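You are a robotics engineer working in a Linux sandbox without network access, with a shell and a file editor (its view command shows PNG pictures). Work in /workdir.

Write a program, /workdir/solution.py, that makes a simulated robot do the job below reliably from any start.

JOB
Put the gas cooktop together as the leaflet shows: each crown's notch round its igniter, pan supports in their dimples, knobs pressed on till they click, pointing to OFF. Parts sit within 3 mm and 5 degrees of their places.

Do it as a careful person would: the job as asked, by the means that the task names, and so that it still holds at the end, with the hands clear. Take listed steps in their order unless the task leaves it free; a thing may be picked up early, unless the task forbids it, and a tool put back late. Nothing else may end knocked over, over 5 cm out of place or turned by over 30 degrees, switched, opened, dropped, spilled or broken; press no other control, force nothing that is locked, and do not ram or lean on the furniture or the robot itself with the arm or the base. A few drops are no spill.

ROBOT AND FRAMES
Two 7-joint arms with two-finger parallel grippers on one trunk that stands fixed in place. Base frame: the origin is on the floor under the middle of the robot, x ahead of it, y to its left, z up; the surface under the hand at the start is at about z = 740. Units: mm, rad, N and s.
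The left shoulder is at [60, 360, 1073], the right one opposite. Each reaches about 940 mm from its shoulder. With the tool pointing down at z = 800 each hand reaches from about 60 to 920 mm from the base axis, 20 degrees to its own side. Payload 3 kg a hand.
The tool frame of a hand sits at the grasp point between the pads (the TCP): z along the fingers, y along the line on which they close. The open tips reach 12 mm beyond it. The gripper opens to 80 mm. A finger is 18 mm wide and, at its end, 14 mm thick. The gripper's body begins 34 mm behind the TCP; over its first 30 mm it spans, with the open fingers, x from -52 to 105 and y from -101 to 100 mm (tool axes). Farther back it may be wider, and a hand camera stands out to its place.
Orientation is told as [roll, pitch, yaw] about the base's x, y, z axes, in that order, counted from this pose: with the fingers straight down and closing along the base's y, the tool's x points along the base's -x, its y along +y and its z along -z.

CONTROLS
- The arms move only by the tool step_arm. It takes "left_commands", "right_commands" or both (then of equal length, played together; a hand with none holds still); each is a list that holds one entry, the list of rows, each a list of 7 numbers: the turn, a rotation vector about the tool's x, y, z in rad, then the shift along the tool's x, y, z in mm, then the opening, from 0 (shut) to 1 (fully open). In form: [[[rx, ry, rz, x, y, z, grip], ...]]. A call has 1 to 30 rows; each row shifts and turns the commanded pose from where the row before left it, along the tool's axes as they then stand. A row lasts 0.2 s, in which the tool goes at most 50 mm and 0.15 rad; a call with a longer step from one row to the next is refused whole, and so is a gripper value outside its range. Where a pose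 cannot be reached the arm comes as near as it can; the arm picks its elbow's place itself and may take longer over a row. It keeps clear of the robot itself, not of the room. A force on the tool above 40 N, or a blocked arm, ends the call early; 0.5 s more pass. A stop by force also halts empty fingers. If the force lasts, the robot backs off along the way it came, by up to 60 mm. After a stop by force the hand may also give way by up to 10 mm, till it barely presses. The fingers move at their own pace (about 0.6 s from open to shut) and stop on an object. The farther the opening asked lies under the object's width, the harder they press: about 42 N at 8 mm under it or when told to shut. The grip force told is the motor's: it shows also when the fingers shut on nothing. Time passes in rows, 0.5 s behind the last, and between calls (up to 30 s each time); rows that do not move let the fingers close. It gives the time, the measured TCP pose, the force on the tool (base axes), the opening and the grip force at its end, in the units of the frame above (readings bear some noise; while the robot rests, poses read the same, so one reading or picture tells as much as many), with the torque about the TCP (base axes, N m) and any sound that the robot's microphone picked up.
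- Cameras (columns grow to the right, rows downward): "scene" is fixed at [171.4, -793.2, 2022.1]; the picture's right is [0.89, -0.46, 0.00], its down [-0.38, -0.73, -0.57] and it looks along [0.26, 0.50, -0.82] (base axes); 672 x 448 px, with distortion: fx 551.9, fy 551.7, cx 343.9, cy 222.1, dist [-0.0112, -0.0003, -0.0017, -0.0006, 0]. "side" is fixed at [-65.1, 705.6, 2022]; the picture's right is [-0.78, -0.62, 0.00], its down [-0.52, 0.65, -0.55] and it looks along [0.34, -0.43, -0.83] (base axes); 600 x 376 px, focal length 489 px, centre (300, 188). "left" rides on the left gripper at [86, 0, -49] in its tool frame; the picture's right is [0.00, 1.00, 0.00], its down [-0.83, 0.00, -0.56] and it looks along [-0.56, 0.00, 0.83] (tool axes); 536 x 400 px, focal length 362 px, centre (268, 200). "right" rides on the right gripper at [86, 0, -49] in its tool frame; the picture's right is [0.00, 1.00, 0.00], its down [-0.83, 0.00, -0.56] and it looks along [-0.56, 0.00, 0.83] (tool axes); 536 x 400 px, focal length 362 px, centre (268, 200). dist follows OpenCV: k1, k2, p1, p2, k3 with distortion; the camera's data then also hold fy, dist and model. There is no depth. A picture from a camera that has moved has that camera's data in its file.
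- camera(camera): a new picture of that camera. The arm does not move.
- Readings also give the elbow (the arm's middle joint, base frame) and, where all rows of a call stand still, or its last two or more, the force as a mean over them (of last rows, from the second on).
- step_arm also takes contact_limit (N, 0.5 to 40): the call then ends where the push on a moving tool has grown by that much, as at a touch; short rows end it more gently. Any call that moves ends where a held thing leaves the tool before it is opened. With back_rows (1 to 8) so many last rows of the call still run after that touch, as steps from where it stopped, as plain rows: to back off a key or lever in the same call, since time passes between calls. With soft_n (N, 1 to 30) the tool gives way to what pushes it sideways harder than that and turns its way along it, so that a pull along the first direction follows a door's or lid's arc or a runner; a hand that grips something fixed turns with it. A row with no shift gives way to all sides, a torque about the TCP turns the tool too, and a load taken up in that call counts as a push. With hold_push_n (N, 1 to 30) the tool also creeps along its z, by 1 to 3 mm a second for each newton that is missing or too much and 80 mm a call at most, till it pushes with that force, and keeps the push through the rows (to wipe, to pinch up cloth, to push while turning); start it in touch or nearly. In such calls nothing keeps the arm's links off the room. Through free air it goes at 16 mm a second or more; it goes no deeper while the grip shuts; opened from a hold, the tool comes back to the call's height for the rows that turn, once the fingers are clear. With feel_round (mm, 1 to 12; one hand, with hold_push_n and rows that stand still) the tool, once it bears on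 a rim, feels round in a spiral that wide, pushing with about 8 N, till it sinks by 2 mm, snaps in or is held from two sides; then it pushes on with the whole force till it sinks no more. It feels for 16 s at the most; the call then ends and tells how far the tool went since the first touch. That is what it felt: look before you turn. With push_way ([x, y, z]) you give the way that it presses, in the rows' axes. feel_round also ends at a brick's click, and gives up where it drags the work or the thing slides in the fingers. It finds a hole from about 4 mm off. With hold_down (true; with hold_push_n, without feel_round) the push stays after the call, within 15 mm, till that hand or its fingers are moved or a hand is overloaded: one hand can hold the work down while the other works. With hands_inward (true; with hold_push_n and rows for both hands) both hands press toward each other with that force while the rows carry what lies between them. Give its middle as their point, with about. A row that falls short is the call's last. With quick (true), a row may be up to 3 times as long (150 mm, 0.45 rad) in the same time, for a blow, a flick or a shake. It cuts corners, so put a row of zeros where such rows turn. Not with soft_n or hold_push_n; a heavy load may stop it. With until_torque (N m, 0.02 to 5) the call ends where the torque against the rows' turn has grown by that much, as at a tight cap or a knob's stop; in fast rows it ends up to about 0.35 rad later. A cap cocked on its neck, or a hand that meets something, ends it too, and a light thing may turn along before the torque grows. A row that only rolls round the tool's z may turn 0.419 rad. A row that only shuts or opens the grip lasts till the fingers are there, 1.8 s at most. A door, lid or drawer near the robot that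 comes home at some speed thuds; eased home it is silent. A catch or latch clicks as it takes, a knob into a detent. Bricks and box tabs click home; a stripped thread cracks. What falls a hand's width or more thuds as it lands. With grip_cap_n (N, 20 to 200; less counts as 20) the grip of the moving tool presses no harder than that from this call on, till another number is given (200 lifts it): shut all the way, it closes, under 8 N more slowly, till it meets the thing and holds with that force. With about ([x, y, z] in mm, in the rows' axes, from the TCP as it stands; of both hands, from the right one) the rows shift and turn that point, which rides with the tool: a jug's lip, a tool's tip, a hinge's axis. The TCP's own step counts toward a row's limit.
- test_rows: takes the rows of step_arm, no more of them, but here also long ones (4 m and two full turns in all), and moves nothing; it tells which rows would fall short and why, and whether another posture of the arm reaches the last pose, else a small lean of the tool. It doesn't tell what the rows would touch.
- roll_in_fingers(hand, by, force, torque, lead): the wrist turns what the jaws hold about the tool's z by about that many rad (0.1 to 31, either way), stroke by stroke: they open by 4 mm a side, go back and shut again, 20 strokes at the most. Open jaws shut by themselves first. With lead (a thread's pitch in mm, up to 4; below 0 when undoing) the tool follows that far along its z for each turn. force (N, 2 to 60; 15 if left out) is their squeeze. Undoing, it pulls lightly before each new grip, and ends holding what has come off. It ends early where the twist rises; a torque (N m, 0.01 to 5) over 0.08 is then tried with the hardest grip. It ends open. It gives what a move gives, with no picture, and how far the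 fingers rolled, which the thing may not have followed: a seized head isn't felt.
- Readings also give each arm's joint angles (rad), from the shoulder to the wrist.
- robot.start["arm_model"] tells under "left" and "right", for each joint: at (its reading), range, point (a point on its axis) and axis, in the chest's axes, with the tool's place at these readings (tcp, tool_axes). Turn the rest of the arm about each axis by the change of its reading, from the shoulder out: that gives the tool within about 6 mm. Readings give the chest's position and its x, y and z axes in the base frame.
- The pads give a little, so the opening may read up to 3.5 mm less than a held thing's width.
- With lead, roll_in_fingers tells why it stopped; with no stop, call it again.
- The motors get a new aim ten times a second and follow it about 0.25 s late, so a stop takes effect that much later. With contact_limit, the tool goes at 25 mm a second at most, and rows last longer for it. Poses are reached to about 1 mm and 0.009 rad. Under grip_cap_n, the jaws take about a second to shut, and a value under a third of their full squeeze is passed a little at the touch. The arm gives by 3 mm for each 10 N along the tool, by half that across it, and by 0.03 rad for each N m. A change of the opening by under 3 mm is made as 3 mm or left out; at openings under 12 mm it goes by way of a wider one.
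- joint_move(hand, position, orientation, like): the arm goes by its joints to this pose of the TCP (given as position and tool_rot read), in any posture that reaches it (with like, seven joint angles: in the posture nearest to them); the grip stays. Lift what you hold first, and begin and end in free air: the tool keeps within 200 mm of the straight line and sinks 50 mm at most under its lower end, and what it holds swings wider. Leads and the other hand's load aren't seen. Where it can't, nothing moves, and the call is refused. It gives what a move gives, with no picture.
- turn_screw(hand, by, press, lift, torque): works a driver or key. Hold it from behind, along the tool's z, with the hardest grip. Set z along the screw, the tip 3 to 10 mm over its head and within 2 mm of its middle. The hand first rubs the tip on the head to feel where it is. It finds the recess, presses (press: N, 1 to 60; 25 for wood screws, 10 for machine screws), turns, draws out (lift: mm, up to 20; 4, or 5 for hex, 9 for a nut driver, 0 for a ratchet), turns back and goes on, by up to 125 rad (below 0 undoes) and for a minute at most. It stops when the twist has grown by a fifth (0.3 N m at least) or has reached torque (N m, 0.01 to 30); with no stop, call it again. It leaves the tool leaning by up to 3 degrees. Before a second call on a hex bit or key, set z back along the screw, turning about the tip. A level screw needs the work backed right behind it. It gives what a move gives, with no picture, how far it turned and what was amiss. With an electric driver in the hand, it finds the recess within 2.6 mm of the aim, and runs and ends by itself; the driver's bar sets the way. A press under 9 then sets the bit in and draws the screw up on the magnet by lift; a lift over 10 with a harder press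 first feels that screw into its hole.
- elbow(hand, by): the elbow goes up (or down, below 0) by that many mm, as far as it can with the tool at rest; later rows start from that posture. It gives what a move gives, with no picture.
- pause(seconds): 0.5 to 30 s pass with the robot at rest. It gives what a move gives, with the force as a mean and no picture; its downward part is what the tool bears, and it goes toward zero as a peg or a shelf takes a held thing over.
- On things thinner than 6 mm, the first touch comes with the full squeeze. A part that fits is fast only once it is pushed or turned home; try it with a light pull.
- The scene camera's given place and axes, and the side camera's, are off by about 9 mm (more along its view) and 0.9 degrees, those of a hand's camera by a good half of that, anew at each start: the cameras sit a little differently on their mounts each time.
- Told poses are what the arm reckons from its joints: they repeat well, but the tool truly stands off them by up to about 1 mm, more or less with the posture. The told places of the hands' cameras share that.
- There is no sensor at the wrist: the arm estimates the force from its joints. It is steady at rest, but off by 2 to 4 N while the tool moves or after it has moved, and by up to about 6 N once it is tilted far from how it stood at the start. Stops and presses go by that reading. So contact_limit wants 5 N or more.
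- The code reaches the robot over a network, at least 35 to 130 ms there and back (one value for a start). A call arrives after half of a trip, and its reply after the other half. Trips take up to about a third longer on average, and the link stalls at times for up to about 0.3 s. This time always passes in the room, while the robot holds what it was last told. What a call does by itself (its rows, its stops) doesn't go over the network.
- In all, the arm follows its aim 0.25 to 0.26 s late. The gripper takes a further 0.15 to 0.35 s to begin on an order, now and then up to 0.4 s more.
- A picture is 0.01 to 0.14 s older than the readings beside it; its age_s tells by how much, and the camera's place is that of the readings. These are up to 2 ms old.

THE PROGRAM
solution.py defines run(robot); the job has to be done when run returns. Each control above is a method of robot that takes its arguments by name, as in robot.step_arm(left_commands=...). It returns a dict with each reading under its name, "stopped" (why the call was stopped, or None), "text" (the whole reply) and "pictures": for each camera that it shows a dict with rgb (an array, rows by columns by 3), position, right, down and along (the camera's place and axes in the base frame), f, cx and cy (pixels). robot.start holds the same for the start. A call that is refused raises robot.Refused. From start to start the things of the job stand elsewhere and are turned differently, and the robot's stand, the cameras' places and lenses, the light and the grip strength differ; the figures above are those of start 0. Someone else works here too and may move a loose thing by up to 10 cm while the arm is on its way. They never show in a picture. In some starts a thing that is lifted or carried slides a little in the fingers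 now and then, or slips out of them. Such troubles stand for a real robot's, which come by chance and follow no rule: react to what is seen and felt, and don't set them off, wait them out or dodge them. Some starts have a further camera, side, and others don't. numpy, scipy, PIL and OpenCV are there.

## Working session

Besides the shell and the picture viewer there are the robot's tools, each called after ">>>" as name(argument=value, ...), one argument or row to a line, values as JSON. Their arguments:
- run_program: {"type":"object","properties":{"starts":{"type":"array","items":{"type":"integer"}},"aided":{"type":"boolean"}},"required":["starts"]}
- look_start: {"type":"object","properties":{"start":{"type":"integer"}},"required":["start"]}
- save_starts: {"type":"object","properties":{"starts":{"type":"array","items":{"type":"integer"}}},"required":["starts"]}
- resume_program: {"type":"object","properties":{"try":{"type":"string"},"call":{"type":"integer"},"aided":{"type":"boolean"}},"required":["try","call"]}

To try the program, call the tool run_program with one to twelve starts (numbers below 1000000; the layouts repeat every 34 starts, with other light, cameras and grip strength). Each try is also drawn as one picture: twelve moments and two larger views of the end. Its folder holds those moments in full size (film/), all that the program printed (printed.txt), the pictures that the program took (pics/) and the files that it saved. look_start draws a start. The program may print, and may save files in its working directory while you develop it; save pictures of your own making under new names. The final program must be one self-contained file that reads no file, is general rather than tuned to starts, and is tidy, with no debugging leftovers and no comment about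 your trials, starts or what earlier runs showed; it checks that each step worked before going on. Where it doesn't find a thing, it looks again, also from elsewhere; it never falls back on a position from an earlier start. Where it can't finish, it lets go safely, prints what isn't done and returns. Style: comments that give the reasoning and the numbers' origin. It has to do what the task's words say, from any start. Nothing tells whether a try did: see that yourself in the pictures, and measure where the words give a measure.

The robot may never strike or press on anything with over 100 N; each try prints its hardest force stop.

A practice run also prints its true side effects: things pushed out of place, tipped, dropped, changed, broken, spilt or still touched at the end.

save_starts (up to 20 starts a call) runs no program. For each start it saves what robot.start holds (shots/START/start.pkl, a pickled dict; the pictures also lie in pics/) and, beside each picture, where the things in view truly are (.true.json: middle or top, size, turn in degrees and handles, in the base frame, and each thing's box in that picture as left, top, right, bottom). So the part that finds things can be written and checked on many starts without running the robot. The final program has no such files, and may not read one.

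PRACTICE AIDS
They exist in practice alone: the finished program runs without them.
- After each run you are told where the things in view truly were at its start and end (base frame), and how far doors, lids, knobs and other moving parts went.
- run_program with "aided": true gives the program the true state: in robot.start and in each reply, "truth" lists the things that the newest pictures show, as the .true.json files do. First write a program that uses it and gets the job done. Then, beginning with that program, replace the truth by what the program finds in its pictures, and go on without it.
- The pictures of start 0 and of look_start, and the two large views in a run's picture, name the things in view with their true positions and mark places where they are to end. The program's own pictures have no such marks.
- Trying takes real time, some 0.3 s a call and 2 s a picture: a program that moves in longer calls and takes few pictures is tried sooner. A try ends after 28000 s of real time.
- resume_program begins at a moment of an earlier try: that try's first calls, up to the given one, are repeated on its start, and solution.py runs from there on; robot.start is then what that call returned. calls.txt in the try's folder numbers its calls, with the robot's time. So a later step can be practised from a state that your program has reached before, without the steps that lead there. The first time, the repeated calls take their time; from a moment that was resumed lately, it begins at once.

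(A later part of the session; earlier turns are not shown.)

```bash
cd /workdir; cat src/30_find.py src/40_arm.py
```

```text
# ---------------------------------------------------------------------------- finding things

def find_cooktop(view):
    """The plate, by its two black discs."""
    grid = Grid.around(view.camera.p, 560, 3.0)
    laid, shown = grid.lay_out(view, view.tones[..., 0], PLATE_Z)
    spots = {}
    for size, radius in DISC_RADIUS.items():
        contrast = (mean_under(grid.ring(radius + 4, radius + 16), laid, shown)
                    - mean_under(grid.ring(radius - 14, radius - 3), laid, shown))
        spots[size] = [grid.point(cell, PLATE_Z) for cell in grid.peaks(contrast, 0.35, 40, 6)]
    fits = []
    for small, large in product(spots["small"], spots["large"]):
        x, y, _ = large - small
        if abs(np.hypot(x, y) - BURNERS["large"][1]) < 15 and y > abs(x):
            # An uncalibrated camera sees the level several mm off, hence the freedom in z.
            fit = fit_shape([view], DISCS, Pose.level(*small, np.arctan2(-x, y)), (20, 20, 10, 0, 0, 0.1), 9)
            fits.append(fit_shape([view], COOKTOP, fit.pose, (3, 3, 5, 0.01, 0.01, 0.02), 4))
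    return max((fit for fit in fits if fit.match > 0.5), key=lambda fit: fit.match * fit.count, default=None)


def find_leaflet(views, cooktop):
    """The board behind the cooktop, by trying where its rim has white inside and wood outside."""
    slope = LEAFLET_TOP / np.linalg.norm(LEAFLET_TOP)
    rim = [((0, y, 0), slope) for y in np.linspace(-195, 195, 12)]
    rim += [(k * LEAFLET_TOP + (0, 210 * side, 0), (0, -side, 0))
            for k in np.linspace(0.06, 0.9, 8) for side in (1, -1)]
    places, inward = (np.array(column, float) for column in zip(*rim))
    grid = Grid((170, 400), (-250, 400), 9.0)
    feet = cooktop(np.dstack([grid.x, grid.y, np.full_like(grid.x, TABLE_Z - PLATE_Z)]))
    screens = [cooktop(box(*SLAB))]
    masks = [view.open_except(screens) for view in views]
    guesses = []
    for yaw in cooktop.yaw + np.radians(np.arange(-36, 37, 4)):
        turned, score = turn(yaw * UP).T, 0
        for view, mask in zip(views, masks):
            inside, outside = (view.tones_at(feet[:, :, None] + (places + depth * inward) @ turned, mask)
                               for depth in (9, -9))
            # Paper is about 0.27 bluer than the table.
            score = score + np.nansum(np.clip((inside - outside)[..., 2], -0.25, 0.25), axis=2)
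        cell = np.unravel_index(score.argmax(), score.shape)
        guesses.append((score[cell], Pose.level(*feet[cell], yaw)))
    score, pose = max(guesses, key=lambda guess: guess[0])
    fit = fit_shape(views, LEAFLET, pose, (10, 10, 0, 0, 0, 0.05), 8, screens=screens)
    return fit if score > 3 and fit.match > 0.2 else None


@dataclass(eq=False)
class Part:
    """A part as it was last seen."""
    kind: Kind
    pose: Pose
    match: float = 1.0

    @property
    def middle(self):
        return self.pose(self.kind.middle)

    @property
    def foot(self):
        """The point under its middle that is level with its lowest corner."""
        return np.r_[self.middle[:2], self.pose(self.kind.corners)[:, 2].min()]

    @property
    def upright(self):
        return self.pose.tilt < np.radians(4)


def has_colour(view, kind, pose, mask):
    """Whether the part stands out from what is round it as its kind does.

    Against the table a cap or knob is darker by about 1, a seal redder by 0.6, and a crown is
    neither; glare lightens the black parts' tops in places.
    """
    top = lathe([(share * kind.top_radius, kind.height) for share in (0.7, 0.85)], sides=24)
    inside = view.tones_at(pose(top), mask)
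    outside = view.tones_at(pose(lathe([(kind.radius + 7, kind.height / 2)])), mask)
    if np.isnan(inside).all() or np.isnan(outside).all():
        return False
    dark, red, _ = np.nanpercentile(inside, 30, axis=0) - np.nanmedian(outside, axis=0)
    if kind.family == "seal":
        return red > 0.25
    return red < 0.15 and (dark > -0.55 if kind.family == "crown" else dark < -0.3)


def circle_spots(view, kind, grid, z, mask, least):
    """Where the circle of a part's top shows at height z.

    A perfect circle scores 1.57, a straight edge or a corner under 0.8.
    """
    laid, shown = grid.lay_out(view, view.tones, z, mask)
    along_x, along_y = np.gradient(laid, axis=(0, 1))
    # Twice the edges' angle, as a complex number; the wood's grain stays under 0.025 a cell.
    doubled = ((along_x + 1j * along_y) ** 2).sum(axis=2)
    doubled /= (along_x ** 2 + along_y ** 2).sum(axis=2) + 0.025 ** 2
    x, y = grid.offsets(kind.top_radius + grid.cell)
    ring = grid.ring(kind.top_radius - grid.cell, kind.top_radius + grid.cell) * np.exp(2j * np.arctan2(y, x))
    score = mean_under(ring.real, doubled.real, shown) + mean_under(ring.imag, doubled.imag, shown)
    return [grid.point(cell, z) for cell in grid.peaks(score, least, kind.radius, 8)]


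def colour_spots(view, kind, grid, z, mask):
    """Where a patch of a part's size and colour shows: red, dark, or bluer than the wood."""
    tone = view.tones @ {"seal": (0, 1, 0), "crown": (0, 0, 2)}.get(kind.family, (-0.7, 0, 0))
    laid, shown = grid.lay_out(view, np.float32(tone), z, mask)
    contrast = (mean_under(grid.ring(0, 0.8 * kind.radius), laid, shown)
                - mean_under(grid.ring(kind.radius + 3, kind.radius + 12), laid, shown))
    return [grid.point(cell, z) for cell in grid.peaks(contrast, 0.2, kind.radius, 8)]


def square_spots(view, grid, level, mask, least):
    """The poses in which the thin dark square of a pan support's frame shows."""
    laid, shown = grid.lay_out(view, view.tones[..., 0], level + 18, mask)
    thin = np.minimum(cv2.morphologyEx(laid, cv2.MORPH_BLACKHAT, np.uint8(grid.ring(0, 12))), 0.6)
    x, y = grid.offsets(SUPPORT.radius)
    yaws = np.radians(np.arange(0, 90, 3))
    scores = []
    for yaw in yaws:
        out = np.maximum(np.abs(x * np.cos(yaw) + y * np.sin(yaw)), np.abs(y * np.cos(yaw) - x * np.sin(yaw)))
        scores.append(mean_under(np.abs(out - FOOT_SPAN) < 3, thin, shown))
    scores = np.nan_to_num(scores)
    return [Pose.level(*grid.point(cell, level), yaws[scores[:, cell[0], cell[1]].argmax()])
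            for cell in grid.peaks(scores.max(axis=0), least, 80, 4)]


def grid_for(view, kind, middle, reach):
    return Grid.around(middle, reach + kind.radius, 2.5 if kind is SUPPORT else max(view.scale_at(middle), 0.8))


def rated(kind, fit, views, masks):
    """A sighting, which counts for less if only some of the part shows."""
    share = max(view.shows(view.project(fit.pose(kind.corners)), mask).mean() for view, mask in zip(views, masks))
    return Part(kind, fit.pose, fit.match * share ** 0.5)


def find_upright(view, kind, middle, reach, screens):
    """Parts of a kind that stand on the level of this point, within reach of it."""
    mask, grid, level = view.open_except(screens), grid_for(view, kind, middle, reach), middle[2]
    if kind is SUPPORT:
        poses = square_spots(view, grid, level, mask, 0.25)
    else:
        poses = [Pose.level(*spot[:2], level) for spot in circle_spots(view, kind, grid, level + kind.height, mask, 0.85)]
        poses = [pose for pose in poses if has_colour(view, kind, pose, mask)]
    found = []
    for pose in poses:
        # From afar the level may seem a mm or two off, which mustn't stay in the pose.
        fit = fit_shape([view], kind.shape, pose, (5, 5, 1, 0, 0, 0.05 * (kind is SUPPORT)), 4.5, screens=screens)
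        sight = fit.pose(kind.middle) - view.camera.p
        fit.pose = fit.pose.shifted(sight * (level - fit.pose.p[2]) / sight[2])
        found.append(rated(kind, fit, [view], [mask]))
    return [part for part in found if part.match > 0.5]


def attitudes(kind):
    """How a part may have come to rest: level either way up, propped on something, or on its side."""
    tilts = ((0, 1), (10, 6), (20, 8)) if kind is SUPPORT else ((0, 1), (180, 1), (25, 6), (155, 6), (60, 8), (120, 8), (90, 12))
    return [turn(np.radians(tilt) * heading(2 * np.pi * k / count)) for tilt, count in tilts for k in range(count)]


def find_fallen(views, kind, middle, reach, screens, free):
    """Parts of a kind that lie any way up on about the level of this point, where free(point) holds."""
    masks = [view.open_except(screens) for view in views]
    level, spots, found = middle[2], [], []
    for view, mask in zip(views, masks):
        grid, z = grid_for(view, kind, middle, reach), level + kind.height / 2
        if kind is SUPPORT:
            seen = [pose.shifted(kind.middle) for pose in square_spots(view, grid, level, mask, 0.15)]
        else:
            seen = [Pose.level(*spot) for spot in colour_spots(view, kind, grid, z, mask)
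                    + circle_spots(view, kind, grid, z, mask, 0.85)]
        for spot in seen:
            if free(spot.p) and all(np.linalg.norm(spot.p - other.p) > 7 for other, _ in spots):
                spots.append((spot, view.camera.p))
    for spot, camera in spots:
        guesses = []
        for axes in attitudes(kind):
            height = kind.resting(axes, level * UP)(kind.middle)[2]
            centre = spot.p + (camera - spot.p) * (height - spot.p[2]) / (camera[2] - spot.p[2])
            pose = kind.resting(axes @ spot.R, np.r_[centre[:2], level])
            loose = abs(axes[2, 2]) < 0.999
            spread = (6, 6, 4 * loose, 0.15 * loose, 0.15 * loose, 0.15 * loose or 0.05 * (kind is SUPPORT))
            fit = fit_shape(views, kind.shape, pose, spread, 7, Pose(centre, np.eye(3)), screens)
            # A free pose fits better by chance, so it has to be clearly better to be believed.
            fit.match -= 0.1 * loose
            guesses.append(rated(kind, fit, views, masks))
        found.append(max(guesses, key=lambda part: part.match))
    return [part for part in found if part.match > 0.4]


def find_mark(view, kind, pose, screens=()):
    """The pose turned so that the notch or pointer lies where it shows, and how clearly it does.

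    Clarity is the best turn's contrast over that of the best one elsewhere.
    """
    mask = view.open_except(screens)
    step = max(0.7, view.scale_at(pose.p))
    yaws = np.radians(np.arange(0, 360, 2))
    contrasts = []
    for start, end in zip(kind.mark, kind.mark[1:]):
        side = np.linspace(start, end, 9)[1:-1]
        across = np.cross(end - start, UP) * step / np.linalg.norm(end - start)
        one, other = (view.tones_at(pose(points @ turn(yaws[:, None] * UP).transpose(0, 2, 1)), mask)
                      for points in (side + across, side - across))
        contrasts.append(np.nan_to_num(np.linalg.norm(one - other, axis=2)).mean(axis=1))
    # All three sides have to show.
    score = np.prod(np.add(contrasts, 0.02), axis=0) ** (1 / 3)
    yaw = yaws[score.argmax()]
    return pose * Pose.level(0, 0, 0, yaw), score.max() / score[np.abs(wrap(yaws - yaw)) > 0.7].max()


# ---------------------------------------------------------------------------- the arms

FULL_OPENING = 80.0
TOOL_DOWN = np.diag([-1.0, 1.0, -1.0])


class Setback(Exception):
    """A step didn't work; it may be tried again after a fresh look."""


def stance(point, yaw, lean=0.0, roll=0.0):
    """A pose of the tool as x, y, z, yaw, lean and roll.

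    The camera looks toward the yaw, which is not wrapped since the wrist has end stops.
    A positive lean points the fingers the same way and brings the camera underneath.
    Without roll the jaws close on the level.
    """
    return np.array([*point, yaw, lean, roll], float)


def tool_pose(at):
    return Pose(at[:3], Rotation.from_euler("xyz", (at[5], -at[4], at[3])).as_matrix() @ TOOL_DOWN)


def stance_of(tool, near_yaw):
    roll, pitch, yaw = Rotation.from_matrix(tool.R @ TOOL_DOWN).as_euler("xyz")
    return stance(tool.p, near_yaw + wrap(yaw - near_yaw), -pitch, roll)


def apart(one, other):
    """How far two stances are apart, with turns counted as arcs of 100 mm radius."""
    return np.linalg.norm((one - other) * (1, 1, 1, 100, 100, 100))


def camera_stance(camera, yaw, tilt):
    """The stance that puts the camera at this point, looking that far off the vertical."""
    at = stance((0, 0, 0), yaw, tilt - CAMERA_TILT)
    return stance(camera - tool_pose(at)(CAMERA_IN_TOOL.p), *at[3:])


def raised(at, by):
    return at + stance(by * UP, 0)


def between(path, pace, turning=0.14):
    """Stances along a path, at most pace (mm) and turning (rad) apart, without the first one."""
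    for start, end in zip(path, path[1:]):
        leg = end - start
        count = np.ceil(max(np.linalg.norm(leg[:3]) / pace, np.linalg.norm(leg[3:]) / turning, 1))
        yield from np.linspace(start, end, int(count) + 1)[1:]


class Arm:
    def __init__(self, robot, side):
        self.robot, self.side = robot, side
        self.outward = 1 if side == "left" else -1
        self.shoulder = np.add(robot.start["chest position"], robot.start["arm_model"][side]["point"][1])
        self.mount = np.zeros(6)
        self.heard = ""
        self.read(robot.start)
        self.grip = self.opening        # the opening asked for
        self.load = None                # the part in the fingers
        self.hold = None                # its pose in the tool frame

    def read(self, reply):
        self.tool = Pose(np.array(reply[self.side + "_position"], float),
                         Rotation.from_euler("xyz", reply[self.side + "_tool_rot"]).as_matrix() @ TOOL_DOWN)
        # With the tool downward, the joints that turn about the vertical add up to its yaw;
        # the left arm's are mirrored.
        joints = reply[self.side + "_joint angles"]
        downward = self.tool.R[2, 2] < -0.5
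        self.at = stance_of(self.tool, self.outward * (joints[6] - joints[0] - joints[2]) if downward else 0.0)
        self.opening = reply[self.side + "_gripper_width"]
        self.heard += str(reply.get("heard", ""))

    def commands(self, stances):
        rows, last = [], self.tool
        for at in stances:
            step = last.inverse() * tool_pose(at)
            rows.append([*Rotation.from_matrix(step.R).as_rotvec(), *step.p,
                         np.clip(self.grip / FULL_OPENING, 0, 1)])
            last = tool_pose(at)
        return {self.side + "_commands": [np.array(rows).tolist()]}

    def play(self, stances, **options):
        """One call through these stances; tells why it was stopped, if it was."""
        reply = self.robot.step_arm(**self.commands(stances), **options)
        self.read(reply)
        return reply["stopped"]

    def stay(self, rows, **options):
        """One call whose rows stand still."""
        still = [0.0] * 6 + [min(self.grip / FULL_OPENING, 1.0)]
        reply = self.robot.step_arm(**{self.side + "_commands": [[still] * rows]}, **options)
        self.read(reply)
        return reply["stopped"]

    def move(self, *path, pace=45.0, **options):
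        """Go through these stances in straight lines; still rows keep the corners sharp."""
        stances = []
        for leg in zip((self.at, *path), path):
            if len(path) == 1 or apart(*leg) > 0.01:
                stances += [*between(leg, pace), leg[1]]
        for chunk in np.array_split(stances + [path[-1]], len(stances) // 30 + 1):
            # Rows are steps, so each call has to begin where the one before was to end.
            if np.linalg.norm(self.at[:3] - chunk[0][:3]) > pace + 4:
                return "out of reach"
            stopped = self.play(chunk, **options)
            if stopped:
                return stopped
        return "out of reach" if np.linalg.norm(self.at[:3] - path[-1][:3]) > 6 else None

    def go(self, *path, **options):
        stopped = self.move(*path, **options)
        if stopped:
            raise Setback(f"the {self.side} arm was stopped: {stopped}")

    def can_follow(self, path):
        """Whether the robot itself finds the path within reach and clear of its own body."""
        stances = list(between([self.at, *path], 400.0, 1.2))
        return "fall short" not in self.robot.test_rows(**self.commands(stances))["text"]

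    def set_jaws(self, opening):
        self.grip = opening
        self.stay(2)

    def look(self):
        picture = self.robot.camera(camera=self.side)["pictures"][self.side]
        return View(picture, self.tool.p, self.opening, self.mount)

    def wrist(self, at):
        """The wrist's middle lies 210 mm behind the TCP and 88 mm aside, toward the shoulder."""
        along = tool_pose(at).R[:, 2]
        behind = at[:3] - 210 * along
        aside = np.cross(along, np.cross(self.shoulder - behind, along))
        return behind + 88 * aside / np.linalg.norm(aside)

    def bearing(self, point):
        return np.arctan2(point[1] - self.shoulder[1], point[0] - self.shoulder[0])

    def strain(self, at):
        """0 for an easy stance, 1 at the edge of what the arm should be asked for.

        The wrist can be 173 to 719 mm from the shoulder, and the last joint turns 164 degrees
        either way from a middle that lies 45 degrees inward.
        """
        reach = np.linalg.norm(self.wrist(at) - self.shoulder)
        twist = abs(np.degrees(at[3] - self.middle_yaw(at)))
        return max((reach - 640) / 75, (260 - reach) / 75, (twist - 110) / 45, 0)

    def middle_yaw(self, point):
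        return self.bearing(point) - np.radians(45) * self.outward

    def unwound(self, at):
        """The same pose, with the yaw counted from the middle of the wrist's range."""
        middle = self.middle_yaw(at)
        return stance(at[:3], middle + wrap(at[3] - middle), *at[4:])

    def drawn_in(self, at):
        """The stance moved toward the shoulder, if that is needed to reach it with ease."""
        inward = stance(-10 * heading(self.bearing(at)), 0)
        return min((at + k * inward for k in range(30)), key=lambda near: max(self.strain(near), 0.6))
```

```bash
cd /workdir; cat src/50_room.py src/55_scene.py
```

```text
# ---------------------------------------------------------------------------- keeping clear

MARGINS = (2.5, 5.0, 10.0, 17.5)


def skin(xs, ys, zs, spacing):
    """Points all over the faces of a box."""
    points = box(*[np.linspace(*span, int(abs(span[1] - span[0]) / spacing) + 2) for span in (xs, ys, zs)])
    return points[(np.isclose(points, points.min(axis=0)) | np.isclose(points, points.max(axis=0))).any(axis=1)]


# The hand in the tool frame: its body, which widens toward the flange, the plug on one side of
# it, the camera and its bracket on the other, and the last link with the handle that lies along the body.
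HAND = np.vstack([skin((-22, 22), (-103, 103), (-34, -55), 7), skin((-32, 32), (-103, 103), (-55, -110), 14),
                  skin((-53, -22), (-17, 17), (-44, -82), 7), skin((72, 112), (-16, 16), (-46, -85), 7),
                  skin((22, 72), (-16, 16), (-58, -85), 9), skin((-38, 38), (-92, 92), (-108, -155), 19),
                  lathe([(48, z) for z in range(-105, -300, -20)], sides=16)])
BALL = lathe([(62 * np.sin(angle), -62 * np.cos(angle)) for angle in (0.2, 0.6, 1.0, 1.5)], sides=20)


@lru_cache
def hand_points(opening):
    inner = opening / 2
    finger = np.vstack([skin((-9, 9), (inner, inner + 15), (12.5, -5), 5),
                        skin((-11, 11), (inner + 8, inner + 21), (-5, -14), 6),
                        skin((-12, 12), (inner + 10, inner + 27), (-14, -34), 6)])
    return np.vstack([finger, finger * (1, -1, 1), HAND])


@lru_cache
def part_points(kind):
    if kind is SUPPORT:
        return np.vstack([skin(*zip(piece.points.min(axis=0), piece.points.max(axis=0)), 7)
                          for piece in kind.shape])
    return lathe(product(np.linspace(2, kind.radius, 6), (0, kind.height)), sides=24)


def arm_points(arm, at, opening, load=None):
    """Points of the hand, of what it holds (in the tool frame), and of the wrist and forearm."""
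    wrist = arm.wrist(at)
    # The elbow stands higher than the shoulder.
    forearm = arm.shoulder + 120 * UP - wrist
    balls = [BALL + wrist + along * forearm / np.linalg.norm(forearm) for along in (0, 80, 160)]
    hand = hand_points(round(opening)) if load is None else np.vstack([hand_points(round(opening)), load])
    return np.vstack([tool_pose(at)(hand), *balls])


class Relief:
    """The heights of what stands on the table, grown by each of the margins.

    A hand that is clear of these heights is also clear all the way straight up.
    """
    CELL = 2.5
    CORNER = np.array([-100.0, -1100.0])

    def __init__(self, bodies):
        heights = np.zeros((640, 960), np.float32)
        for body in sorted(bodies, key=lambda points: points[:, 2].max()):
            hull = cv2.convexHull(np.round((body[:, :2] - self.CORNER) / self.CELL)[:, ::-1].astype(np.int32))
            cv2.fillConvexPoly(heights, hull, float(body[:, 2].max()))
        self.grown = {}
        for margin in MARGINS:
            size = 2 * round(margin / self.CELL) + 1
            disc = cv2.getStructuringElement(cv2.MORPH_ELLIPSE, (size, size))
            self.grown[margin] = cv2.dilate(heights, disc) + 0.7 * margin

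    def shortfall(self, points, margin):
        """How far the points have to be raised to keep the margin; below zero if they do."""
        cells = np.round((points[:, :2] - self.CORNER) / self.CELL).astype(int)
        heights = self.grown[margin]
        return (heights[tuple(np.clip(cells, 0, np.subtract(heights.shape, 1)).T)] - points[:, 2]).max()

    def clearance(self, points):
        return max((margin for margin in MARGINS if self.shortfall(points, margin) <= 0), default=0.0)


def stance_cost(arm, at, opening, relief, load=None):
    """How awkward a stance is, counting the way straight down to it; infinite if it won't do."""
    strain = arm.strain(at)
    # With the hand leaning, the camera or the plug comes down toward the table.
    if strain > 1 or arm.strain(raised(at, 80)) > 1 or tool_pose(at)(HAND)[:, 2].min() < TABLE_Z + 6:
        return np.inf
    clearance = relief.clearance(arm_points(arm, at, opening, load))
    if not clearance:
        return np.inf
    across = max(0, -arm.outward * at[1]) / 300
    return (20 / clearance + 3 * strain ** 4 + 5 * abs(at[4]) + 30 * abs(at[5]) + across
            + 0.1 * abs(at[3] - arm.bearing(at)))


def routes(arm, goal, relief, lowest):
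    """Ways to the goal, the best first: straight up, across on one level, straight down.

    The way across may draw back toward the robot at either end, to pass round the leaflet,
    and the hand turns between those two points.
    """
    load = None if arm.load is None else arm.hold(part_points(arm.load.kind))
    opening = max(arm.grip, arm.opening)
    higher = []
    shifts = [(0, 0), (-70, 0), (-150, 0), (-250, 0), (0, 90 * arm.outward), (100, 0)]
    for first, last in sorted(product(shifts, repeat=2), key=lambda pair: np.abs(pair).sum()):
        flat = [arm.at, arm.at + stance((*first, 0), 0), goal + stance((*last, 0), 0), goal]
        flat = [np.r_[at[:2], lowest, at[3:]] for at in flat]
        rise = 0.0
        for at in (flat[0], *between(flat, 15.0, 0.12)):
            # Near its ends the way may be as tight as the ends are.
            away = min(apart(at, flat[0]), apart(at, flat[-1]))
            rise = max(rise, relief.shortfall(arm_points(arm, at, opening, load), MARGINS[int(min(away / 15, 3))]))
        heights = np.repeat(np.maximum(lowest + rise, (arm.at[2], goal[2])), 2)
        path = [np.r_[at[:2], height, at[3:]] for at, height in zip(flat, heights)] + [goal]
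        if max(arm.strain(at) for at in between(path, 40.0, 0.3)) <= max(1.03, arm.strain(arm.at)):
            if lowest + rise <= max(lowest + 25, min(arm.at[2], goal[2])):
                yield path
            else:
                higher.append((4 * rise + np.abs((first, last)).sum(), path))
    yield from (path for _, path in sorted(higher, key=lambda entry: entry[0]))


# ---------------------------------------------------------------------------- what is where

@dataclass(eq=False)
class Seat:
    """A place on the cooktop, and the part that has been seen to sit in it."""
    name: str
    kind: Kind
    place: tuple
    below: "Seat" = None        # has to be filled first
    part: Part = None

    def pose(self, cooktop):
        yaw = np.pi if self.kind.family == "crown" else 0.0
        return cooktop * Pose.level(*self.place, self.kind.seat_height, yaw)


def seats_in_order():
    """The steps of the leaflet."""
    crowns = [Seat(f"{size} crown", CROWNS[size], at) for size, at in BURNERS.items()]
    caps = [Seat(f"{size} cap", CAPS[size], seat.place, seat) for size, seat in zip(BURNERS, crowns)]
    supports = [Seat(f"pan support over the {size} burner", SUPPORT, seat.place, seat)
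                for size, seat in zip(BURNERS, caps)]
    seals = [Seat(f"{which} seal", SEAL, at) for which, at in zip(("far", "near"), SPINDLES)]
    knobs = [Seat(f"{which} knob", KNOB, seat.place, seat) for which, seat in zip(("far", "near"), seals)]
    return crowns + caps + supports + seals + knobs


def bodies_of(parts):
    return [part.pose(piece.points) for part in parts for piece in part.kind.shape if not piece.face]


def clash(one, other):
    """Whether two sightings can't both be true.  A small part may lie inside a support's frame."""
    distance = np.linalg.norm(one.middle[:2] - other.middle[:2])
    if SUPPORT in (one.kind, other.kind):
        return one.kind is other.kind and distance < 150
    return distance < 0.8 * (one.kind.radius + other.kind.radius)


class Scene:
    def __init__(self, cooktop):
        self.cooktop = cooktop
        self.leaflet = None
        self.seats = seats_in_order()
        self.loose = []

    @property
    def seated(self):
        return [seat.part for seat in self.seats if seat.part]

    def fittings(self):
        """What stands up from the plate: cups, igniters, dimples and spindles."""
        bodies = [lathe([(3, 0), (3, SPINDLE_HEIGHT)], at) for at in SPINDLES]
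        for size, (x, y) in BURNERS.items():
            radius = CROWNS[size].radius
            bodies += [lathe([(radius / 2 + 5, z) for z in (0, CUP_HEIGHT)], (x, y)),
                       lathe([(3, 0), (3, 23)], (x - radius + 4, y))]
            bodies += [points + (x, y, 0) for points in quarters(lathe([(10.5, 0), (9, 4)], (FOOT_SPAN, FOOT_SPAN)))]
        return [self.cooktop(points) for points in bodies]

    def leaflet_bodies(self):
        if self.leaflet is None:
            # Till it is found, all of the table behind the cooktop counts as taken by it.
            return [self.cooktop(box((180, TABLE[0][1]), (-250, 400), (-50, LEAFLET_TOP[2] - 50)))]
        # The board in steps, each reaching back to the foot of the prop.
        return [self.leaflet(box((k * LEAFLET_TOP[0] - 3, 197), (-212, 212), (0, (k + 0.025) * LEAFLET_TOP[2] + 3)))
                for k in np.arange(0, 1, 0.025)]

    def bodies(self):
        room = [box((-900, 900), (-1200, 1200), (TABLE_Z - PLATE_Z,)), box(*SLAB[:2], (0,)), box(*CARTON),
                box((WALLS[0], 900), (-1200, 1200), (900,)), box((-900, 900), (WALLS[1], 1200), (900,))]
        return ([self.cooktop(body) for body in room] + self.fittings() + self.leaflet_bodies()
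                + bodies_of(self.loose + self.seated))

    def relief_round(self, kind, point):
        """All but a part at this point and what it stands on, which the fingers have to come near."""
        floor = self.floor(point)
        return Relief([body for body in self.bodies() if body[:, 2].max() > floor + 1 and (
            np.ptp(body[:, :2], axis=0).max() > 80
            or np.linalg.norm((body.mean(axis=0) - point)[:2]) > min(kind.radius, 40))])

    def on_table(self, point, inset=0.0):
        local = self.cooktop.inverse()(point)
        return all(low + inset < value < high - inset for value, (low, high) in zip(local, TABLE))

    def on_slab(self, point):
        local = self.cooktop.inverse()(point)
        return all(low < value < high for value, (low, high) in zip(local, SLAB[:2]))

    def floor(self, point):
        return PLATE_Z if self.on_slab(point) else TABLE_Z

    def lifted_clear(self, arm, at):
        """The stance, raised if need be so that the empty hand is well clear of everything."""
        return raised(at, max(Relief(self.bodies()).shortfall(arm_points(arm, at, FULL_OPENING), MARGINS[-1]), 0))

    def screens(self):
        """What hides the table from the cameras."""
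        return [self.cooktop(box(*SLAB))] + ([self.leaflet(LEAFLET[0].points)] if self.leaflet else [])

    def sightings(self, view, kind, point, reach):
        """Parts of a kind that the view shows upright on the table, round this point."""
        found = find_upright(view, kind, np.r_[point[:2], TABLE_Z], reach, self.screens())
        return self.with_marks(view, [part for part in found if self.on_table(part.middle) and not self.on_slab(part.middle)])

    def strays(self, views, kind, point, reach):
        """Parts of a kind that lie any way up round this point, on the table or on the plate."""
        def free(spot):
            return self.on_table(spot) and not any(
                np.linalg.norm((spot - part.middle)[:2]) < min(0.6 * part.kind.radius, 20)
                for part in self.loose + self.seated if (part.kind is SUPPORT) == (kind is SUPPORT))

        found = find_fallen(views, kind, np.r_[point[:2], TABLE_Z], reach, self.screens(),
                            lambda spot: free(spot) and not self.on_slab(spot))
        found += find_fallen(views, kind, np.r_[point[:2], PLATE_Z], reach, self.screens()[1:],
                             lambda spot: free(spot) and self.on_slab(spot))
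        return self.with_marks(views[-1], [part for part in found if free(part.middle)])

    @staticmethod
    def with_marks(view, parts):
        for part in parts:
            if part.kind.mark is not None and part.upright:
                part.pose, _ = find_mark(view, part.kind, part.pose)
        return parts

    def take_in(self, found):
        """Add the best sightings to the loose parts, up to the number that the seats call for."""
        for part in sorted(found, key=lambda part: -part.match):
            wanted = sum(seat.kind is part.kind and seat.part is None for seat in self.seats)
            known = sum(other.kind is part.kind for other in self.loose)
            if known < wanted and not any(clash(part, other) for other in self.loose):
                self.loose.append(part)


# ---------------------------------------------------------------------------- choosing grips

# Leans end where the camera or the plug would touch the table.
LEANS = np.radians([0, 8, -8, 16, -16, 23, -24, -32, -40, -45])
BAR_GRIP = 39.0     # from a support's middle: as near to it as the pads fit on a bar
DETOUR = 12.0       # the cost of setting a part down and taking it anew


@dataclass
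class Grip:
    cost: float
    arm: Arm
    at: np.ndarray
    direct: bool                # the part can go to its seat in this grip


def gaping(kind):
    """The opening with which the fingers go round a part."""
    return min(kind.grip_width + 16, FULL_OPENING)


def grip_stances(arm, part, lean, roll, step):
    kind, axis = part.kind, part.pose.R[:, 2]
    if kind is SUPPORT:
        spots = [(part.pose(kind.middle + BAR_GRIP * heading(turned)), part.pose.yaw + turned + about)
                 for turned in np.arange(4) * np.pi / 2 for about in (0, np.pi)]
    else:
        # The jaws have to close across the part's axis.
        first = part.pose.yaw if part.upright else np.arctan2(axis[1], axis[0])
        spots = [(part.middle, yaw) for yaw in first + np.radians(np.arange(0, 360, step))
                 if abs(axis @ heading(yaw + np.pi / 2)) < 0.18]
    # A slanting hand keeps the middle of its pads over the spot, and its lowest corner at the
    # height that it has upright.  That corner may come down further beside a tall part.
    depth = kind.rim_height + 12.5 - kind.grip_height if axis[2] > 0.8 else 9.0
    tips = box((-9, 9), (-gaping(kind) / 2 - 15, gaping(kind) / 2 + 15), (12.5,))
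    slanted, floor = tool_pose(stance((0, 0, 0), 0, lean, roll)), part.foot[2]
    for spot, yaw in spots:
        tip_height = np.clip(spot[2] - depth, floor + 1.5, floor + 2.5 if roll else np.inf)
        point = np.r_[(spot - turn(yaw * UP) @ slanted((0, 0, 3.5)))[:2], tip_height - slanted(tips)[:, 2].min()]
        yield arm.unwound(stance(point, yaw, lean, roll))


def squared(kind, hold):
    """A hold after the pads have drawn a round part into their middle and squared it to themselves."""
    if kind is SUPPORT:
        return hold
    axis = hold.R[:, 2]
    axes = turn(np.cross(axis, axis * (1, 0, 1))) @ hold.R
    return Pose(hold(kind.middle) * (1, 0, 1) - axes @ kind.middle, axes)


def righting_lean(hold):
    """The lean of the hand at which a part that is held like this stands upright."""
    return np.arctan2(-hold.R[0, 2], -hold.R[2, 2])


def flop(hold):
    """By how much the part is still tilted when the hand leans as far as it can to right it."""
    return righting_lean(hold) - np.clip(righting_lean(hold), LEANS.min(), LEANS.max())


def upside_down(hold):
    return abs(righting_lean(hold)) > np.radians(145)


def stance_holding(arm, hold, pose):
    """The stance that brings a part, held like this, to this pose."""
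    return arm.unwound(stance_of(pose * hold.inverse(), 0.0))


def like_poses(kind, pose):
    """The poses in which a part of this kind sits just as well."""
    count = {"crown": 1, "knob": 1, "support": 4}.get(kind.family, 18)
    return [pose * Pose.level(0, 0, 0, k * 2 * np.pi / count) for k in range(count)]


def best_setting(arm, kind, hold, poses, relief):
    """The cost, the pose and the stance of the easiest way to set a held part down."""
    stances = [stance_holding(arm, hold, pose) for pose in poses]
    costs = [stance_cost(arm, at, gaping(kind), relief) for at in stances]
    best = int(np.argmin(costs))
    return costs[best], poses[best], stances[best]


def in_sight(at, part, relief):
    """Whether nothing stands between the hand's camera and a round part."""
    sight = np.linspace(tool_pose(at)(CAMERA_IN_TOOL.p), part.middle, 40)
    return part.kind is SUPPORT or relief.clearance(sight) > 0


def grips(arms, part, seat, scene, slanting=True):
    """The ways to take a part, the best first.  A slanting grip serves only to fetch or right it."""
    kind = part.kind
    poses = like_poses(kind, seat.pose(scene.cooktop))
    relief, seat_relief = (scene.relief_round(kind, point) for point in (part.middle, poses[0].p))
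    # With roll, the higher pad has to reach down to the part's side still.
    rolls = np.radians({"knob": (8, 16), "crown": (5, 9), "seal": (5,)}.get(kind.family, ()))
    rounds = [([(0.0, 0.0)], 10), (product(LEANS, [0.0]), 5), (product(LEANS, [*rolls, *-rolls]), 5)]
    found, setting_cost = [], {}
    for slants, step in rounds[:3 if slanting else 1]:
        for (lean, roll), arm in product(slants, arms):
            for at in grip_stances(arm, part, lean, roll, step):
                hold = tool_pose(at).inverse() * part.pose
                # Let go at a tilt of under 50 degrees, a knob or seal drops onto its base.
                askew = np.pi - abs(righting_lean(hold)) if upside_down(hold) else abs(flop(hold))
                cost = 25 * askew + stance_cost(arm, at, gaping(kind), relief) if askew < 0.87 else np.inf
                if np.isinf(cost) or not in_sight(raised(at, 130), part, relief):
                    continue
                cost += 0 if in_sight(at, part, relief) else 3
                # An arm that is already there shouldn't change its mind for a trifle.
                cost += min(apart(raised(at, arm.at[2] - at[2]), arm.at) / 25, 2)
                setting = np.inf
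                if part.upright and not lean and not roll:
                    if arm not in setting_cost or len(poses) < 5:
                        setting_cost[arm] = best_setting(arm, kind, hold, poses, seat_relief)[0]
                    setting = setting_cost[arm]
                if kind.mark is not None and part.upright:
                    # On the far side the notch or pointer is out of the picture.
                    cost += 2 * (hold.R[0, 0] < 0)
                    if kind.family == "crown" and abs(hold.R[1, 0]) > 0.85:
                        # A pad near the notch grips less surely, and would meet the igniter.
                        cost, setting = cost + 4, np.inf
                found.append(Grip(cost + min(setting, DETOUR), arm, at, setting < DETOUR))
        if any(grip.cost < DETOUR + 11 for grip in found):
            break
    return sorted(found, key=lambda grip: grip.cost)


def staging_stance(arm, arms, seat, scene):
    """Where to set the held part down on the table; best so that the next grip can seat it."""
    kind = arm.load.kind
    hold = arm.hold.moved((0, 0, 0, 0, -flop(arm.hold), 0), Pose(arm.hold(kind.middle), np.eye(3)))
    relief = Relief([body for body in scene.bodies() if body[:, 2].max() > TABLE_Z + 1])
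    footprint = lathe([(radius, 0) for radius in np.linspace(0, kind.radius + 10, 12)])
    grid = Grid(*TABLE, 35.0)
    spots = scene.cooktop(np.dstack([grid.x, grid.y, np.full_like(grid.x, TABLE_Z - PLATE_Z)])).reshape(-1, 3)
    spots = [spot for spot in spots if scene.on_table(spot, kind.radius + 30)
             and relief.clearance(footprint + spot) == MARGINS[-1]]
    target = seat.pose(scene.cooktop).p
    spots.sort(key=lambda spot: np.linalg.norm(spot - target) + 0.5 * np.linalg.norm(spot - arm.at[:3]))
    found = []
    for spot in spots:
        poses = [Pose.level(*spot, yaw) for yaw in np.radians(np.arange(0, 360, 30))]
        cost, pose, at = best_setting(arm, kind, hold, poses, relief)
        if np.isfinite(cost):
            onward = grips(arms, Part(kind, pose), seat, scene, slanting=False)
            found.append((cost + (onward[0].cost if onward and onward[0].direct else 100), at))
            if len(found) == 60 or sum(cost < 100 for cost, _ in found) == 10:
                break
    return min(found, key=lambda entry: entry[0], default=(None, None))[1]
```

```bash
cd /workdir; cat src/60_job.py
```

```text
# ---------------------------------------------------------------------------- the job

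TRAVEL_Z = 870.0        # of an empty hand, whose tips then clear a seated pan support
SURVEY_Z = 1270.0       # of the camera, which then takes in 780 by 580 mm of the table
# How far over its seat a part is lined up: 5 mm or more above the cup, spindle or dimple.
HOVER = {"crown": 20.0, "cap": 14.0, "support": 15.0, "seal": 31.0, "knob": 30.0}
MEETING = np.array([430.0, 0.0, 1040.0])    # where the hands meet: high, and short of the leaflet


class Job:
    def __init__(self, robot):
        self.arms = [Arm(robot, "right"), Arm(robot, "left")]
        self.scene = None
        self.searches = 0
        self.fallen = set()     # the kinds of which a part may lie any way up
        self.refusal = robot.Refused

    # ------------------------------------------------------------------------ getting about

    def parking(self, arm):
        """High at the arm's own side; the left one has to stay short of the wall."""
        if arm.side == "right":
            return stance((340, -600, 1060), 0)
        return stance((340, 420 if self.scene is None else np.clip(self.scene.cooktop.p[1] + 560, 420, 680), 1060), 0)

    def travel(self, arm, goal):
        for other in self.arms:
            if other is not arm and apart(other.at, self.parking(other)) > 20:
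                self.find_way(other, self.parking(other))
        self.find_way(arm, goal)

    def find_way(self, arm, goal):
        if self.scene is None:
            return arm.go(goal)     # both ends are higher than anything on the table
        if arm.load:
            # Carried just over the plate, a part that slips out doesn't fall far.
            lowest = PLATE_Z + 12 + arm.load.kind.grip_height
        else:
            lowest = TRAVEL_Z if apart(arm.at, goal) > 40 else min(arm.at[2], goal[2])
        for path in islice(routes(arm, goal, Relief(self.scene.bodies()), lowest), 10):
            if arm.can_follow(path):
                return arm.go(*path, pace=30.0 if arm.load else 45.0)
        raise Setback(f"the {arm.side} arm finds no free way")

    # ------------------------------------------------------------------------ looking round

    def look_from(self, arm, x, y, tilt):
        y = np.clip(y, arm.shoulder[1] - 260, arm.shoulder[1] + 260)
        self.travel(arm, camera_stance(np.array([x, y, SURVEY_Z]), 0.0, np.radians(tilt)))
        return arm.look()

    def overview(self, arm, shift=(0, 0)):
        """Four views of the arm's half of the table."""
        one, other = self.scene.cooktop.p[1] + np.array((-90, -430) if arm.side == "right" else (250, 560))
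        for x, y, tilt in ((400, one, 5), (400, other, 5), (590, other, 20), (590, one, 20)):
            yield self.look_from(arm, x + shift[0], y + shift[1], tilt)

    def calibrate(self, arm, views):
        aim = self.scene.cooktop((0, -50, 0) if arm.side == "right" else (0, 170, 0))
        views = list(views)
        for height, twist in ((190, -60), (110, -80), (60, 0), (110, 80)):
            yaw = arm.middle_yaw(aim) - arm.outward * np.radians(twist)
            ahead = (height - CAMERA_IN_TOOL.p[2]) * np.tan(CAMERA_TILT) - CAMERA_IN_TOOL.p[0]
            self.travel(arm, arm.drawn_in(stance(aim + height * UP - ahead * heading(yaw), yaw)))
            views.append(arm.look())
        arm.mount, fit = calibrate(views, arm.mount, self.scene.cooktop)
        if fit.match < 0.4:
            raise Setback(f"the {arm.side} camera's pictures of the plate don't agree")
        self.scene.cooktop = Pose.level(*fit.pose.p[:2], PLATE_Z, fit.pose.yaw)

    def survey(self):
        for (x, tilt), arm in product(((400, 5), (560, 15), (300, 10)), self.arms):
            fit = find_cooktop(self.look_from(arm, x, 300 if arm.side == "left" else -100, tilt))
            if fit:
                self.scene = Scene(Pose.level(*fit.pose.p[:2], PLATE_Z, fit.pose.yaw))
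                break
        else:
            raise Setback("the cooktop wasn't found")
        views = []
        for arm in sorted(self.arms, key=lambda other: other is not arm):
            views += self.overview(arm)
            self.calibrate(arm, views[-4:])
        fit = find_leaflet(views[2:4] + views[6:], self.scene.cooktop)
        self.scene.leaflet = fit and fit.pose
        self.scene.take_in([part for view, kind in product(views, [*ROUND_KINDS, SUPPORT])
                            for part in self.scene.sightings(view, kind, view.aim(TABLE_Z), 420)])

    def knows_of(self, kind):
        return any(part.kind is kind for part in self.scene.loose)

    def look_round(self, arm, kind, point):
        """Look for a part that has fallen or been moved near this point, from two sides."""
        views, yaw = [], arm.at[3]
        for side in (-60, 60):
            # From this height the camera takes in 18 cm all round.
            camera = np.r_[point[:2], TABLE_Z + 360] + side * heading(yaw + np.pi / 2)
            at = arm.unwound(arm.drawn_in(camera_stance(camera, yaw, np.radians(8))))
            self.travel(arm, self.scene.lifted_clear(arm, at))
            views.append(arm.look())
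        if kind in self.fallen:
            self.scene.take_in(self.scene.strays(views, kind, point, 220))
        else:
            self.scene.take_in([part for view in views for part in self.scene.sightings(view, kind, point, 220)])

    def search(self, kind):
        """Look over the table again, each time from somewhat other places."""
        self.searches += 1
        self.fallen.add(kind)
        shift = 50 * heading(2.4 * self.searches)
        for arm in sorted(self.arms, key=lambda arm: -apart(arm.at, self.parking(arm))):
            hunches = [part for view in self.overview(arm, shift)
                       for part in self.scene.strays([view], kind, view.aim(TABLE_Z), 420)]
            for part in sorted(hunches, key=lambda part: -part.match)[:3]:
                self.look_round(arm, kind, part.middle)
                if self.knows_of(kind):
                    return
        raise Setback(f"no {kind.name} was found")

    # ------------------------------------------------------------------------ taking a part

    @staticmethod
    def refit(view, part, reach):
        """Fit a loose part anew, within reach (mm) of where it was."""
        level = abs(part.pose.R[2, 2]) > 0.998
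        spread = (0, 0, 0, 0.05 * (part.kind is SUPPORT)) if level else (1, 0.03, 0.03, 0.08)
        fit = fit_shape([view], part.kind.shape, part.pose, (reach, reach, *spread), reach, Pose(part.middle, np.eye(3)))
        return Part(part.kind, fit.pose, fit.match * (fit.count >= 20))

    def watch(self, arm, part):
        """Look at the part below the hand; tells whether it lies still, as it was thought to."""
        kind, view = part.kind, arm.look()
        seen = self.refit(view, part, 6)
        if kind in self.fallen and kind is not SUPPORT:
            # Only from this near do a seal's two faces differ; the right one fits better by 0.12 or more.
            other = self.refit(view, Part(kind, kind.resting(turn((np.pi, 0, 0)) @ part.pose.R, part.foot)), 6)
            seen = other if other.match > seen.match + 0.05 else seen
        if seen.match < 0.5:
            self.scene.loose.remove(part)
            self.look_round(arm, kind, part.middle)
            return False
        if kind.mark is not None and seen.upright:
            pose, clarity = find_mark(view, kind, seen.pose)
            pose = pose if clarity > 1.5 else seen.pose
            seen.pose = fit_shape([view], kind.marked_shape, pose, (1, 1, 0, 0, 0, 0.05), 1).pose
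        moved = np.linalg.norm(seen.middle - part.middle)
        part.pose = seen.pose
        return moved < 3

    def choose(self, seat):
        if not self.knows_of(seat.kind):
            self.search(seat.kind)
        options = [(grip, part) for part in self.scene.loose if part.kind is seat.kind
                   for grip in grips(self.arms, part, seat, self.scene)[:1]]
        if not options:
            raise Setback(f"no hand can get at the {seat.kind.name}")
        return min(options, key=lambda option: option[0].cost)

    def take(self, seat):
        """Close a hand on a part for this seat."""
        still = None
        for _ in range(10):
            grip, part = self.choose(seat)
            arm, relief = grip.arm, self.scene.relief_round(part.kind, part.middle)
            above = next(at for at in (raised(grip.at, by) for by in (70, 100, 130)) if in_sight(at, part, relief))
            if part is not still or apart(arm.at, above) > 25:
                self.travel(arm, above)
                arm.set_jaws(gaping(part.kind))
                still = part if self.watch(arm, part) else None
            elif self.close_on(arm, part, grip.at, in_sight(grip.at, part, relief)):
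                return grip
            else:
                still = None
        raise Setback(f"the {seat.kind.name} couldn't be gripped")

    def close_on(self, arm, part, at, visible):
        """Go down round the part and grip it, unless it has been moved meanwhile."""
        above = raised(at, arm.at[2] - at[2])
        arm.go(above)
        arm.move(at, pace=5.0, contact_limit=8)
        seen = self.refit(arm.look(), part, 3) if visible else part
        # In the hand's shadow less of the outline shows.
        if arm.at[2] < at[2] + 2.5 and seen.match > 0.3 and np.linalg.norm(seen.middle - part.middle) < 3:
            at = at + stance((seen.middle - part.middle) * (1, 1, 0), 0)
            part.pose = seen.pose
            if apart(arm.at, at) > 1:
                arm.move(at, pace=5.0, contact_limit=8)
            if self.clasp(arm, part):
                self.scene.loose.remove(part)
                return True
        arm.go(raised(arm.at, above[2] - arm.at[2]))
        return False

    def clasp(self, arm, part):
        """Shut the jaws; if they don't find the part's width, they open again."""
        arm.set_jaws(0)
        if not -3.5 < arm.opening - part.kind.grip_width < 5:
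            arm.set_jaws(gaping(part.kind))
            return False
        arm.load, arm.hold = part, squared(part.kind, arm.tool.inverse() * part.pose)
        return True

    def hand_over(self, giver):
        """Turn a part over: the other hand takes it from the opposite side, with its jaws crosswise."""
        taker, = (arm for arm in self.arms if arm is not giver)
        part, kind = giver.load, giver.load.kind
        # Turned this way about their own axes, the hands keep the left elbow away from the wall.
        facing = {arm: stance(MEETING, 0, *np.radians((-60, -90) if arm.side == "left" else (30, 90))) for arm in self.arms}
        back = {arm: stance((0, 60 * arm.outward, 0), 0) for arm in self.arms}
        upright = {arm: stance(MEETING + (0, 280 * arm.outward, 0), 0) for arm in self.arms}
        self.travel(giver, upright[giver])
        giver.go(facing[giver], pace=30.0)
        part.pose = giver.tool * giver.hold
        at = stance(part.middle + (kind.grip_height - kind.rim_height) * giver.tool.R[:, 2], *facing[taker][3:])
        taker.go(upright[taker], at + back[taker])
        taker.set_jaws(gaping(kind))
        taker.move(at, pace=5.0, contact_limit=8)
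        if apart(taker.at, at) < 3 and self.clasp(taker, part):
            giver.set_jaws(gaping(kind))
            giver.load = None
        for arm in sorted(self.arms, key=lambda arm: arm.load is not None):
            arm.go(arm.at + back[arm], upright[arm], pace=30.0)
        if giver.load:
            raise Setback(f"the {kind.name} couldn't be handed over")
        return taker

    # ------------------------------------------------------------------------ setting it down

    def check_hold(self, arm, view):
        """Measure anew how the part sits in the fingers, where it may have slid by some mm."""
        kind = arm.load.kind
        if arm.opening < kind.grip_width - 3.5:
            raise Setback(f"the {kind.name} has slipped")
        # The pointer is seen too much aslant here to tell a knob's turn better than before the grip.
        turning = 0.03 if kind.family in ("crown", "support") else 0
        frame = Pose(view.tool((0, 0, 3.5)), view.tool.R)
        fits = []
        for slide in ((0, 0, 0), (0, 0, 4), (4, 0, 0), (-4, 0, 0), (0, 0, 8)):
            fits.append(fit_shape([view], kind.marked_shape, view.tool * arm.hold.shifted(slide),
                                  (1.5, 0.5, 0.7, 0, 0.01, turning), 3, frame))
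            if fits[-1].match > 0.55:
                break
        fit = max(fits, key=lambda fit: fit.match + 0.15 * (fit is fits[0]))
        if fit.match < 0.25:
            raise Setback(f"the {kind.name} has shifted in the fingers")
        # A cap's glossy rim may hardly show against its crown; such a fit only tells that it is there.
        if fit.match > 0.45:
            arm.hold = view.tool.inverse() * fit.pose

    def let_go(self, arm):
        part = arm.load
        part.pose = arm.tool * arm.hold
        arm.set_jaws(gaping(part.kind))
        arm.load = None
        self.scene.loose.append(part)
        arm.go(raised(arm.at, 55), pace=15.0)
        return part

    def put_down(self, arm):
        """Lower the held part till it bears on something, and let go of it."""
        kind = arm.load.kind
        height = Part(kind, arm.tool * arm.hold).foot[2] - TABLE_Z
        arm.move(raised(arm.at, -height - 4), pace=4.0, contact_limit=6)
        part = self.let_go(arm)
        part.pose = Pose.level(*part.middle[:2], self.scene.floor(part.middle), part.pose.yaw)

    def set_aside(self, arm, seat):
        """Put the part on a free spot of the table, from which it can be taken to its seat."""
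        if upside_down(arm.hold):
            arm = self.hand_over(arm)
        at = staging_stance(arm, self.arms, seat, self.scene)
        if at is None:
            raise Setback("there is no room on the table")
        self.travel(arm, raised(at, 30))
        self.put_down(arm)

    def plate_in(self, view, parts):
        """The cooktop as this view has it, which takes out what the arm's posture adds."""
        frame = Pose(view.tool.p * (1, 1, 0) + PLATE_Z * UP, np.eye(3))
        fit = fit_shape([view], COOKTOP, self.scene.cooktop, (1.5, 1.5, 0.5, 0, 0, 0.003), 2.5, frame,
                        bodies_of(self.scene.seated + parts))
        return fit.pose if fit.match > 0.4 and fit.count > 30 else self.scene.cooktop

    def line_up(self, arm, seat):
        """Bring the part over its seat; gives the stance that puts it home."""
        kind, home = seat.kind, seat.pose(self.scene.cooktop)
        cost, pose, at = best_setting(arm, kind, arm.hold, like_poses(kind, home),
                                      self.scene.relief_round(kind, home.p))
        if np.isinf(cost):
            raise Setback(f"the {kind.name} can't be seated in this grip")
        on_plate = self.scene.cooktop.inverse() * pose
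        self.travel(arm, raised(at, HOVER[kind.family] + 6))
        for _ in range(4):
            view = arm.look()
            self.check_hold(arm, view)
            plate = self.plate_in(view, [Part(kind, view.tool * arm.hold)])
            at = stance_holding(arm, arm.hold, plate * on_plate)
            off = apart(raised(at, arm.at[2] - at[2]), arm.at)
            arm.go(raised(at, HOVER[kind.family]))
            if off < 1.5:
                break
        return at

    def put_home(self, arm, seat):
        kind = seat.kind
        at = self.line_up(arm, seat)
        arm.heard = ""
        arm.move(raised(at, -3), pace=2.5, contact_limit=6)
        if arm.at[2] > at[2] + 3:
            arm.stay(10, hold_push_n=6, feel_round=4)
        if arm.at[2] > at[2] + 4:
            raise Setback(f"the {kind.name} doesn't go in")
        if kind is SEAL:
            arm.move(raised(arm.at, -8), pace=1.0, contact_limit=14)
        if kind is KNOB:
            # A push fit takes up to about 25 N, and the force that is told may be 4 N off.
            for push in (30, 37, 37):
                if not arm.heard:
                    arm.move(raised(arm.at, -16), pace=1.0, contact_limit=push)
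            if not arm.heard:
                raise Setback("the knob doesn't click")
        self.inspect(arm, seat, self.let_go(arm))

    def inspect(self, arm, seat, part):
        """Check that the part sits in its place; if it doesn't, it stays among the loose ones."""
        kind = seat.kind
        for again in (False, True):
            if again:
                arm.go(arm.drawn_in(raised(arm.at, 40)))
            view = arm.look()
            plate = self.plate_in(view, [part])
            home = min(like_poses(kind, seat.pose(plate)), key=lambda pose: abs(wrap(pose.yaw - part.pose.yaw)))
            turning = 0.05 if kind.mark is not None or kind is SUPPORT else 0
            fit = fit_shape([view], kind.marked_shape, home, (1, 1, 2, 0.02, 0.02, turning), 3)
            error = home.inverse() * fit.pose
            # The task allows 3 mm and 5 degrees; what is left over covers the measurement.
            if fit.match > 0.5 and np.linalg.norm(error.p) < 2.5 and max(error.tilt, abs(error.yaw)) < np.radians(3.5):
                self.scene.loose.remove(part)
                part.pose, seat.part = fit.pose, part
                return
        self.fallen.add(kind)
        raise Setback(f"the {kind.name} doesn't sit right")

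    # ------------------------------------------------------------------------ the whole job

    def empty_hands(self, seat):
        """After a setback: set aside what is still held, and look for what has slipped out."""
        for arm in self.arms:
            if arm.load:
                kind = arm.load.kind
                self.fallen.add(kind)
                arm.stay(3)     # time for empty jaws to shut
                if arm.opening > 2.5:
                    self.set_aside(arm, seat)
                else:
                    arm.load = None
                    self.look_round(arm, kind, arm.at[:3])

    def fill(self, seat):
        for _ in range(8):
            try:
                self.empty_hands(seat)
                grip = self.take(seat)
                if grip.direct:
                    return self.put_home(grip.arm, seat)
                self.set_aside(grip.arm, seat)
            except (Setback, self.refusal) as setback:
                print(f"{seat.name}: {setback}")
        for arm in self.arms:
            if arm.load:
                self.put_down(arm)

    def run(self):
        for arm in self.arms:
            arm.go(raised(arm.at, 1060 - arm.at[2]))
        self.survey()
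        for seat in self.scene.seats:
            if seat.below is None or seat.below.part:
                self.fill(seat)
        for arm in self.arms:
            self.find_way(arm, self.parking(arm))
        print("not done:", [seat.name for seat in self.scene.seats if not seat.part])


def run(robot):
    Job(robot).run()
```

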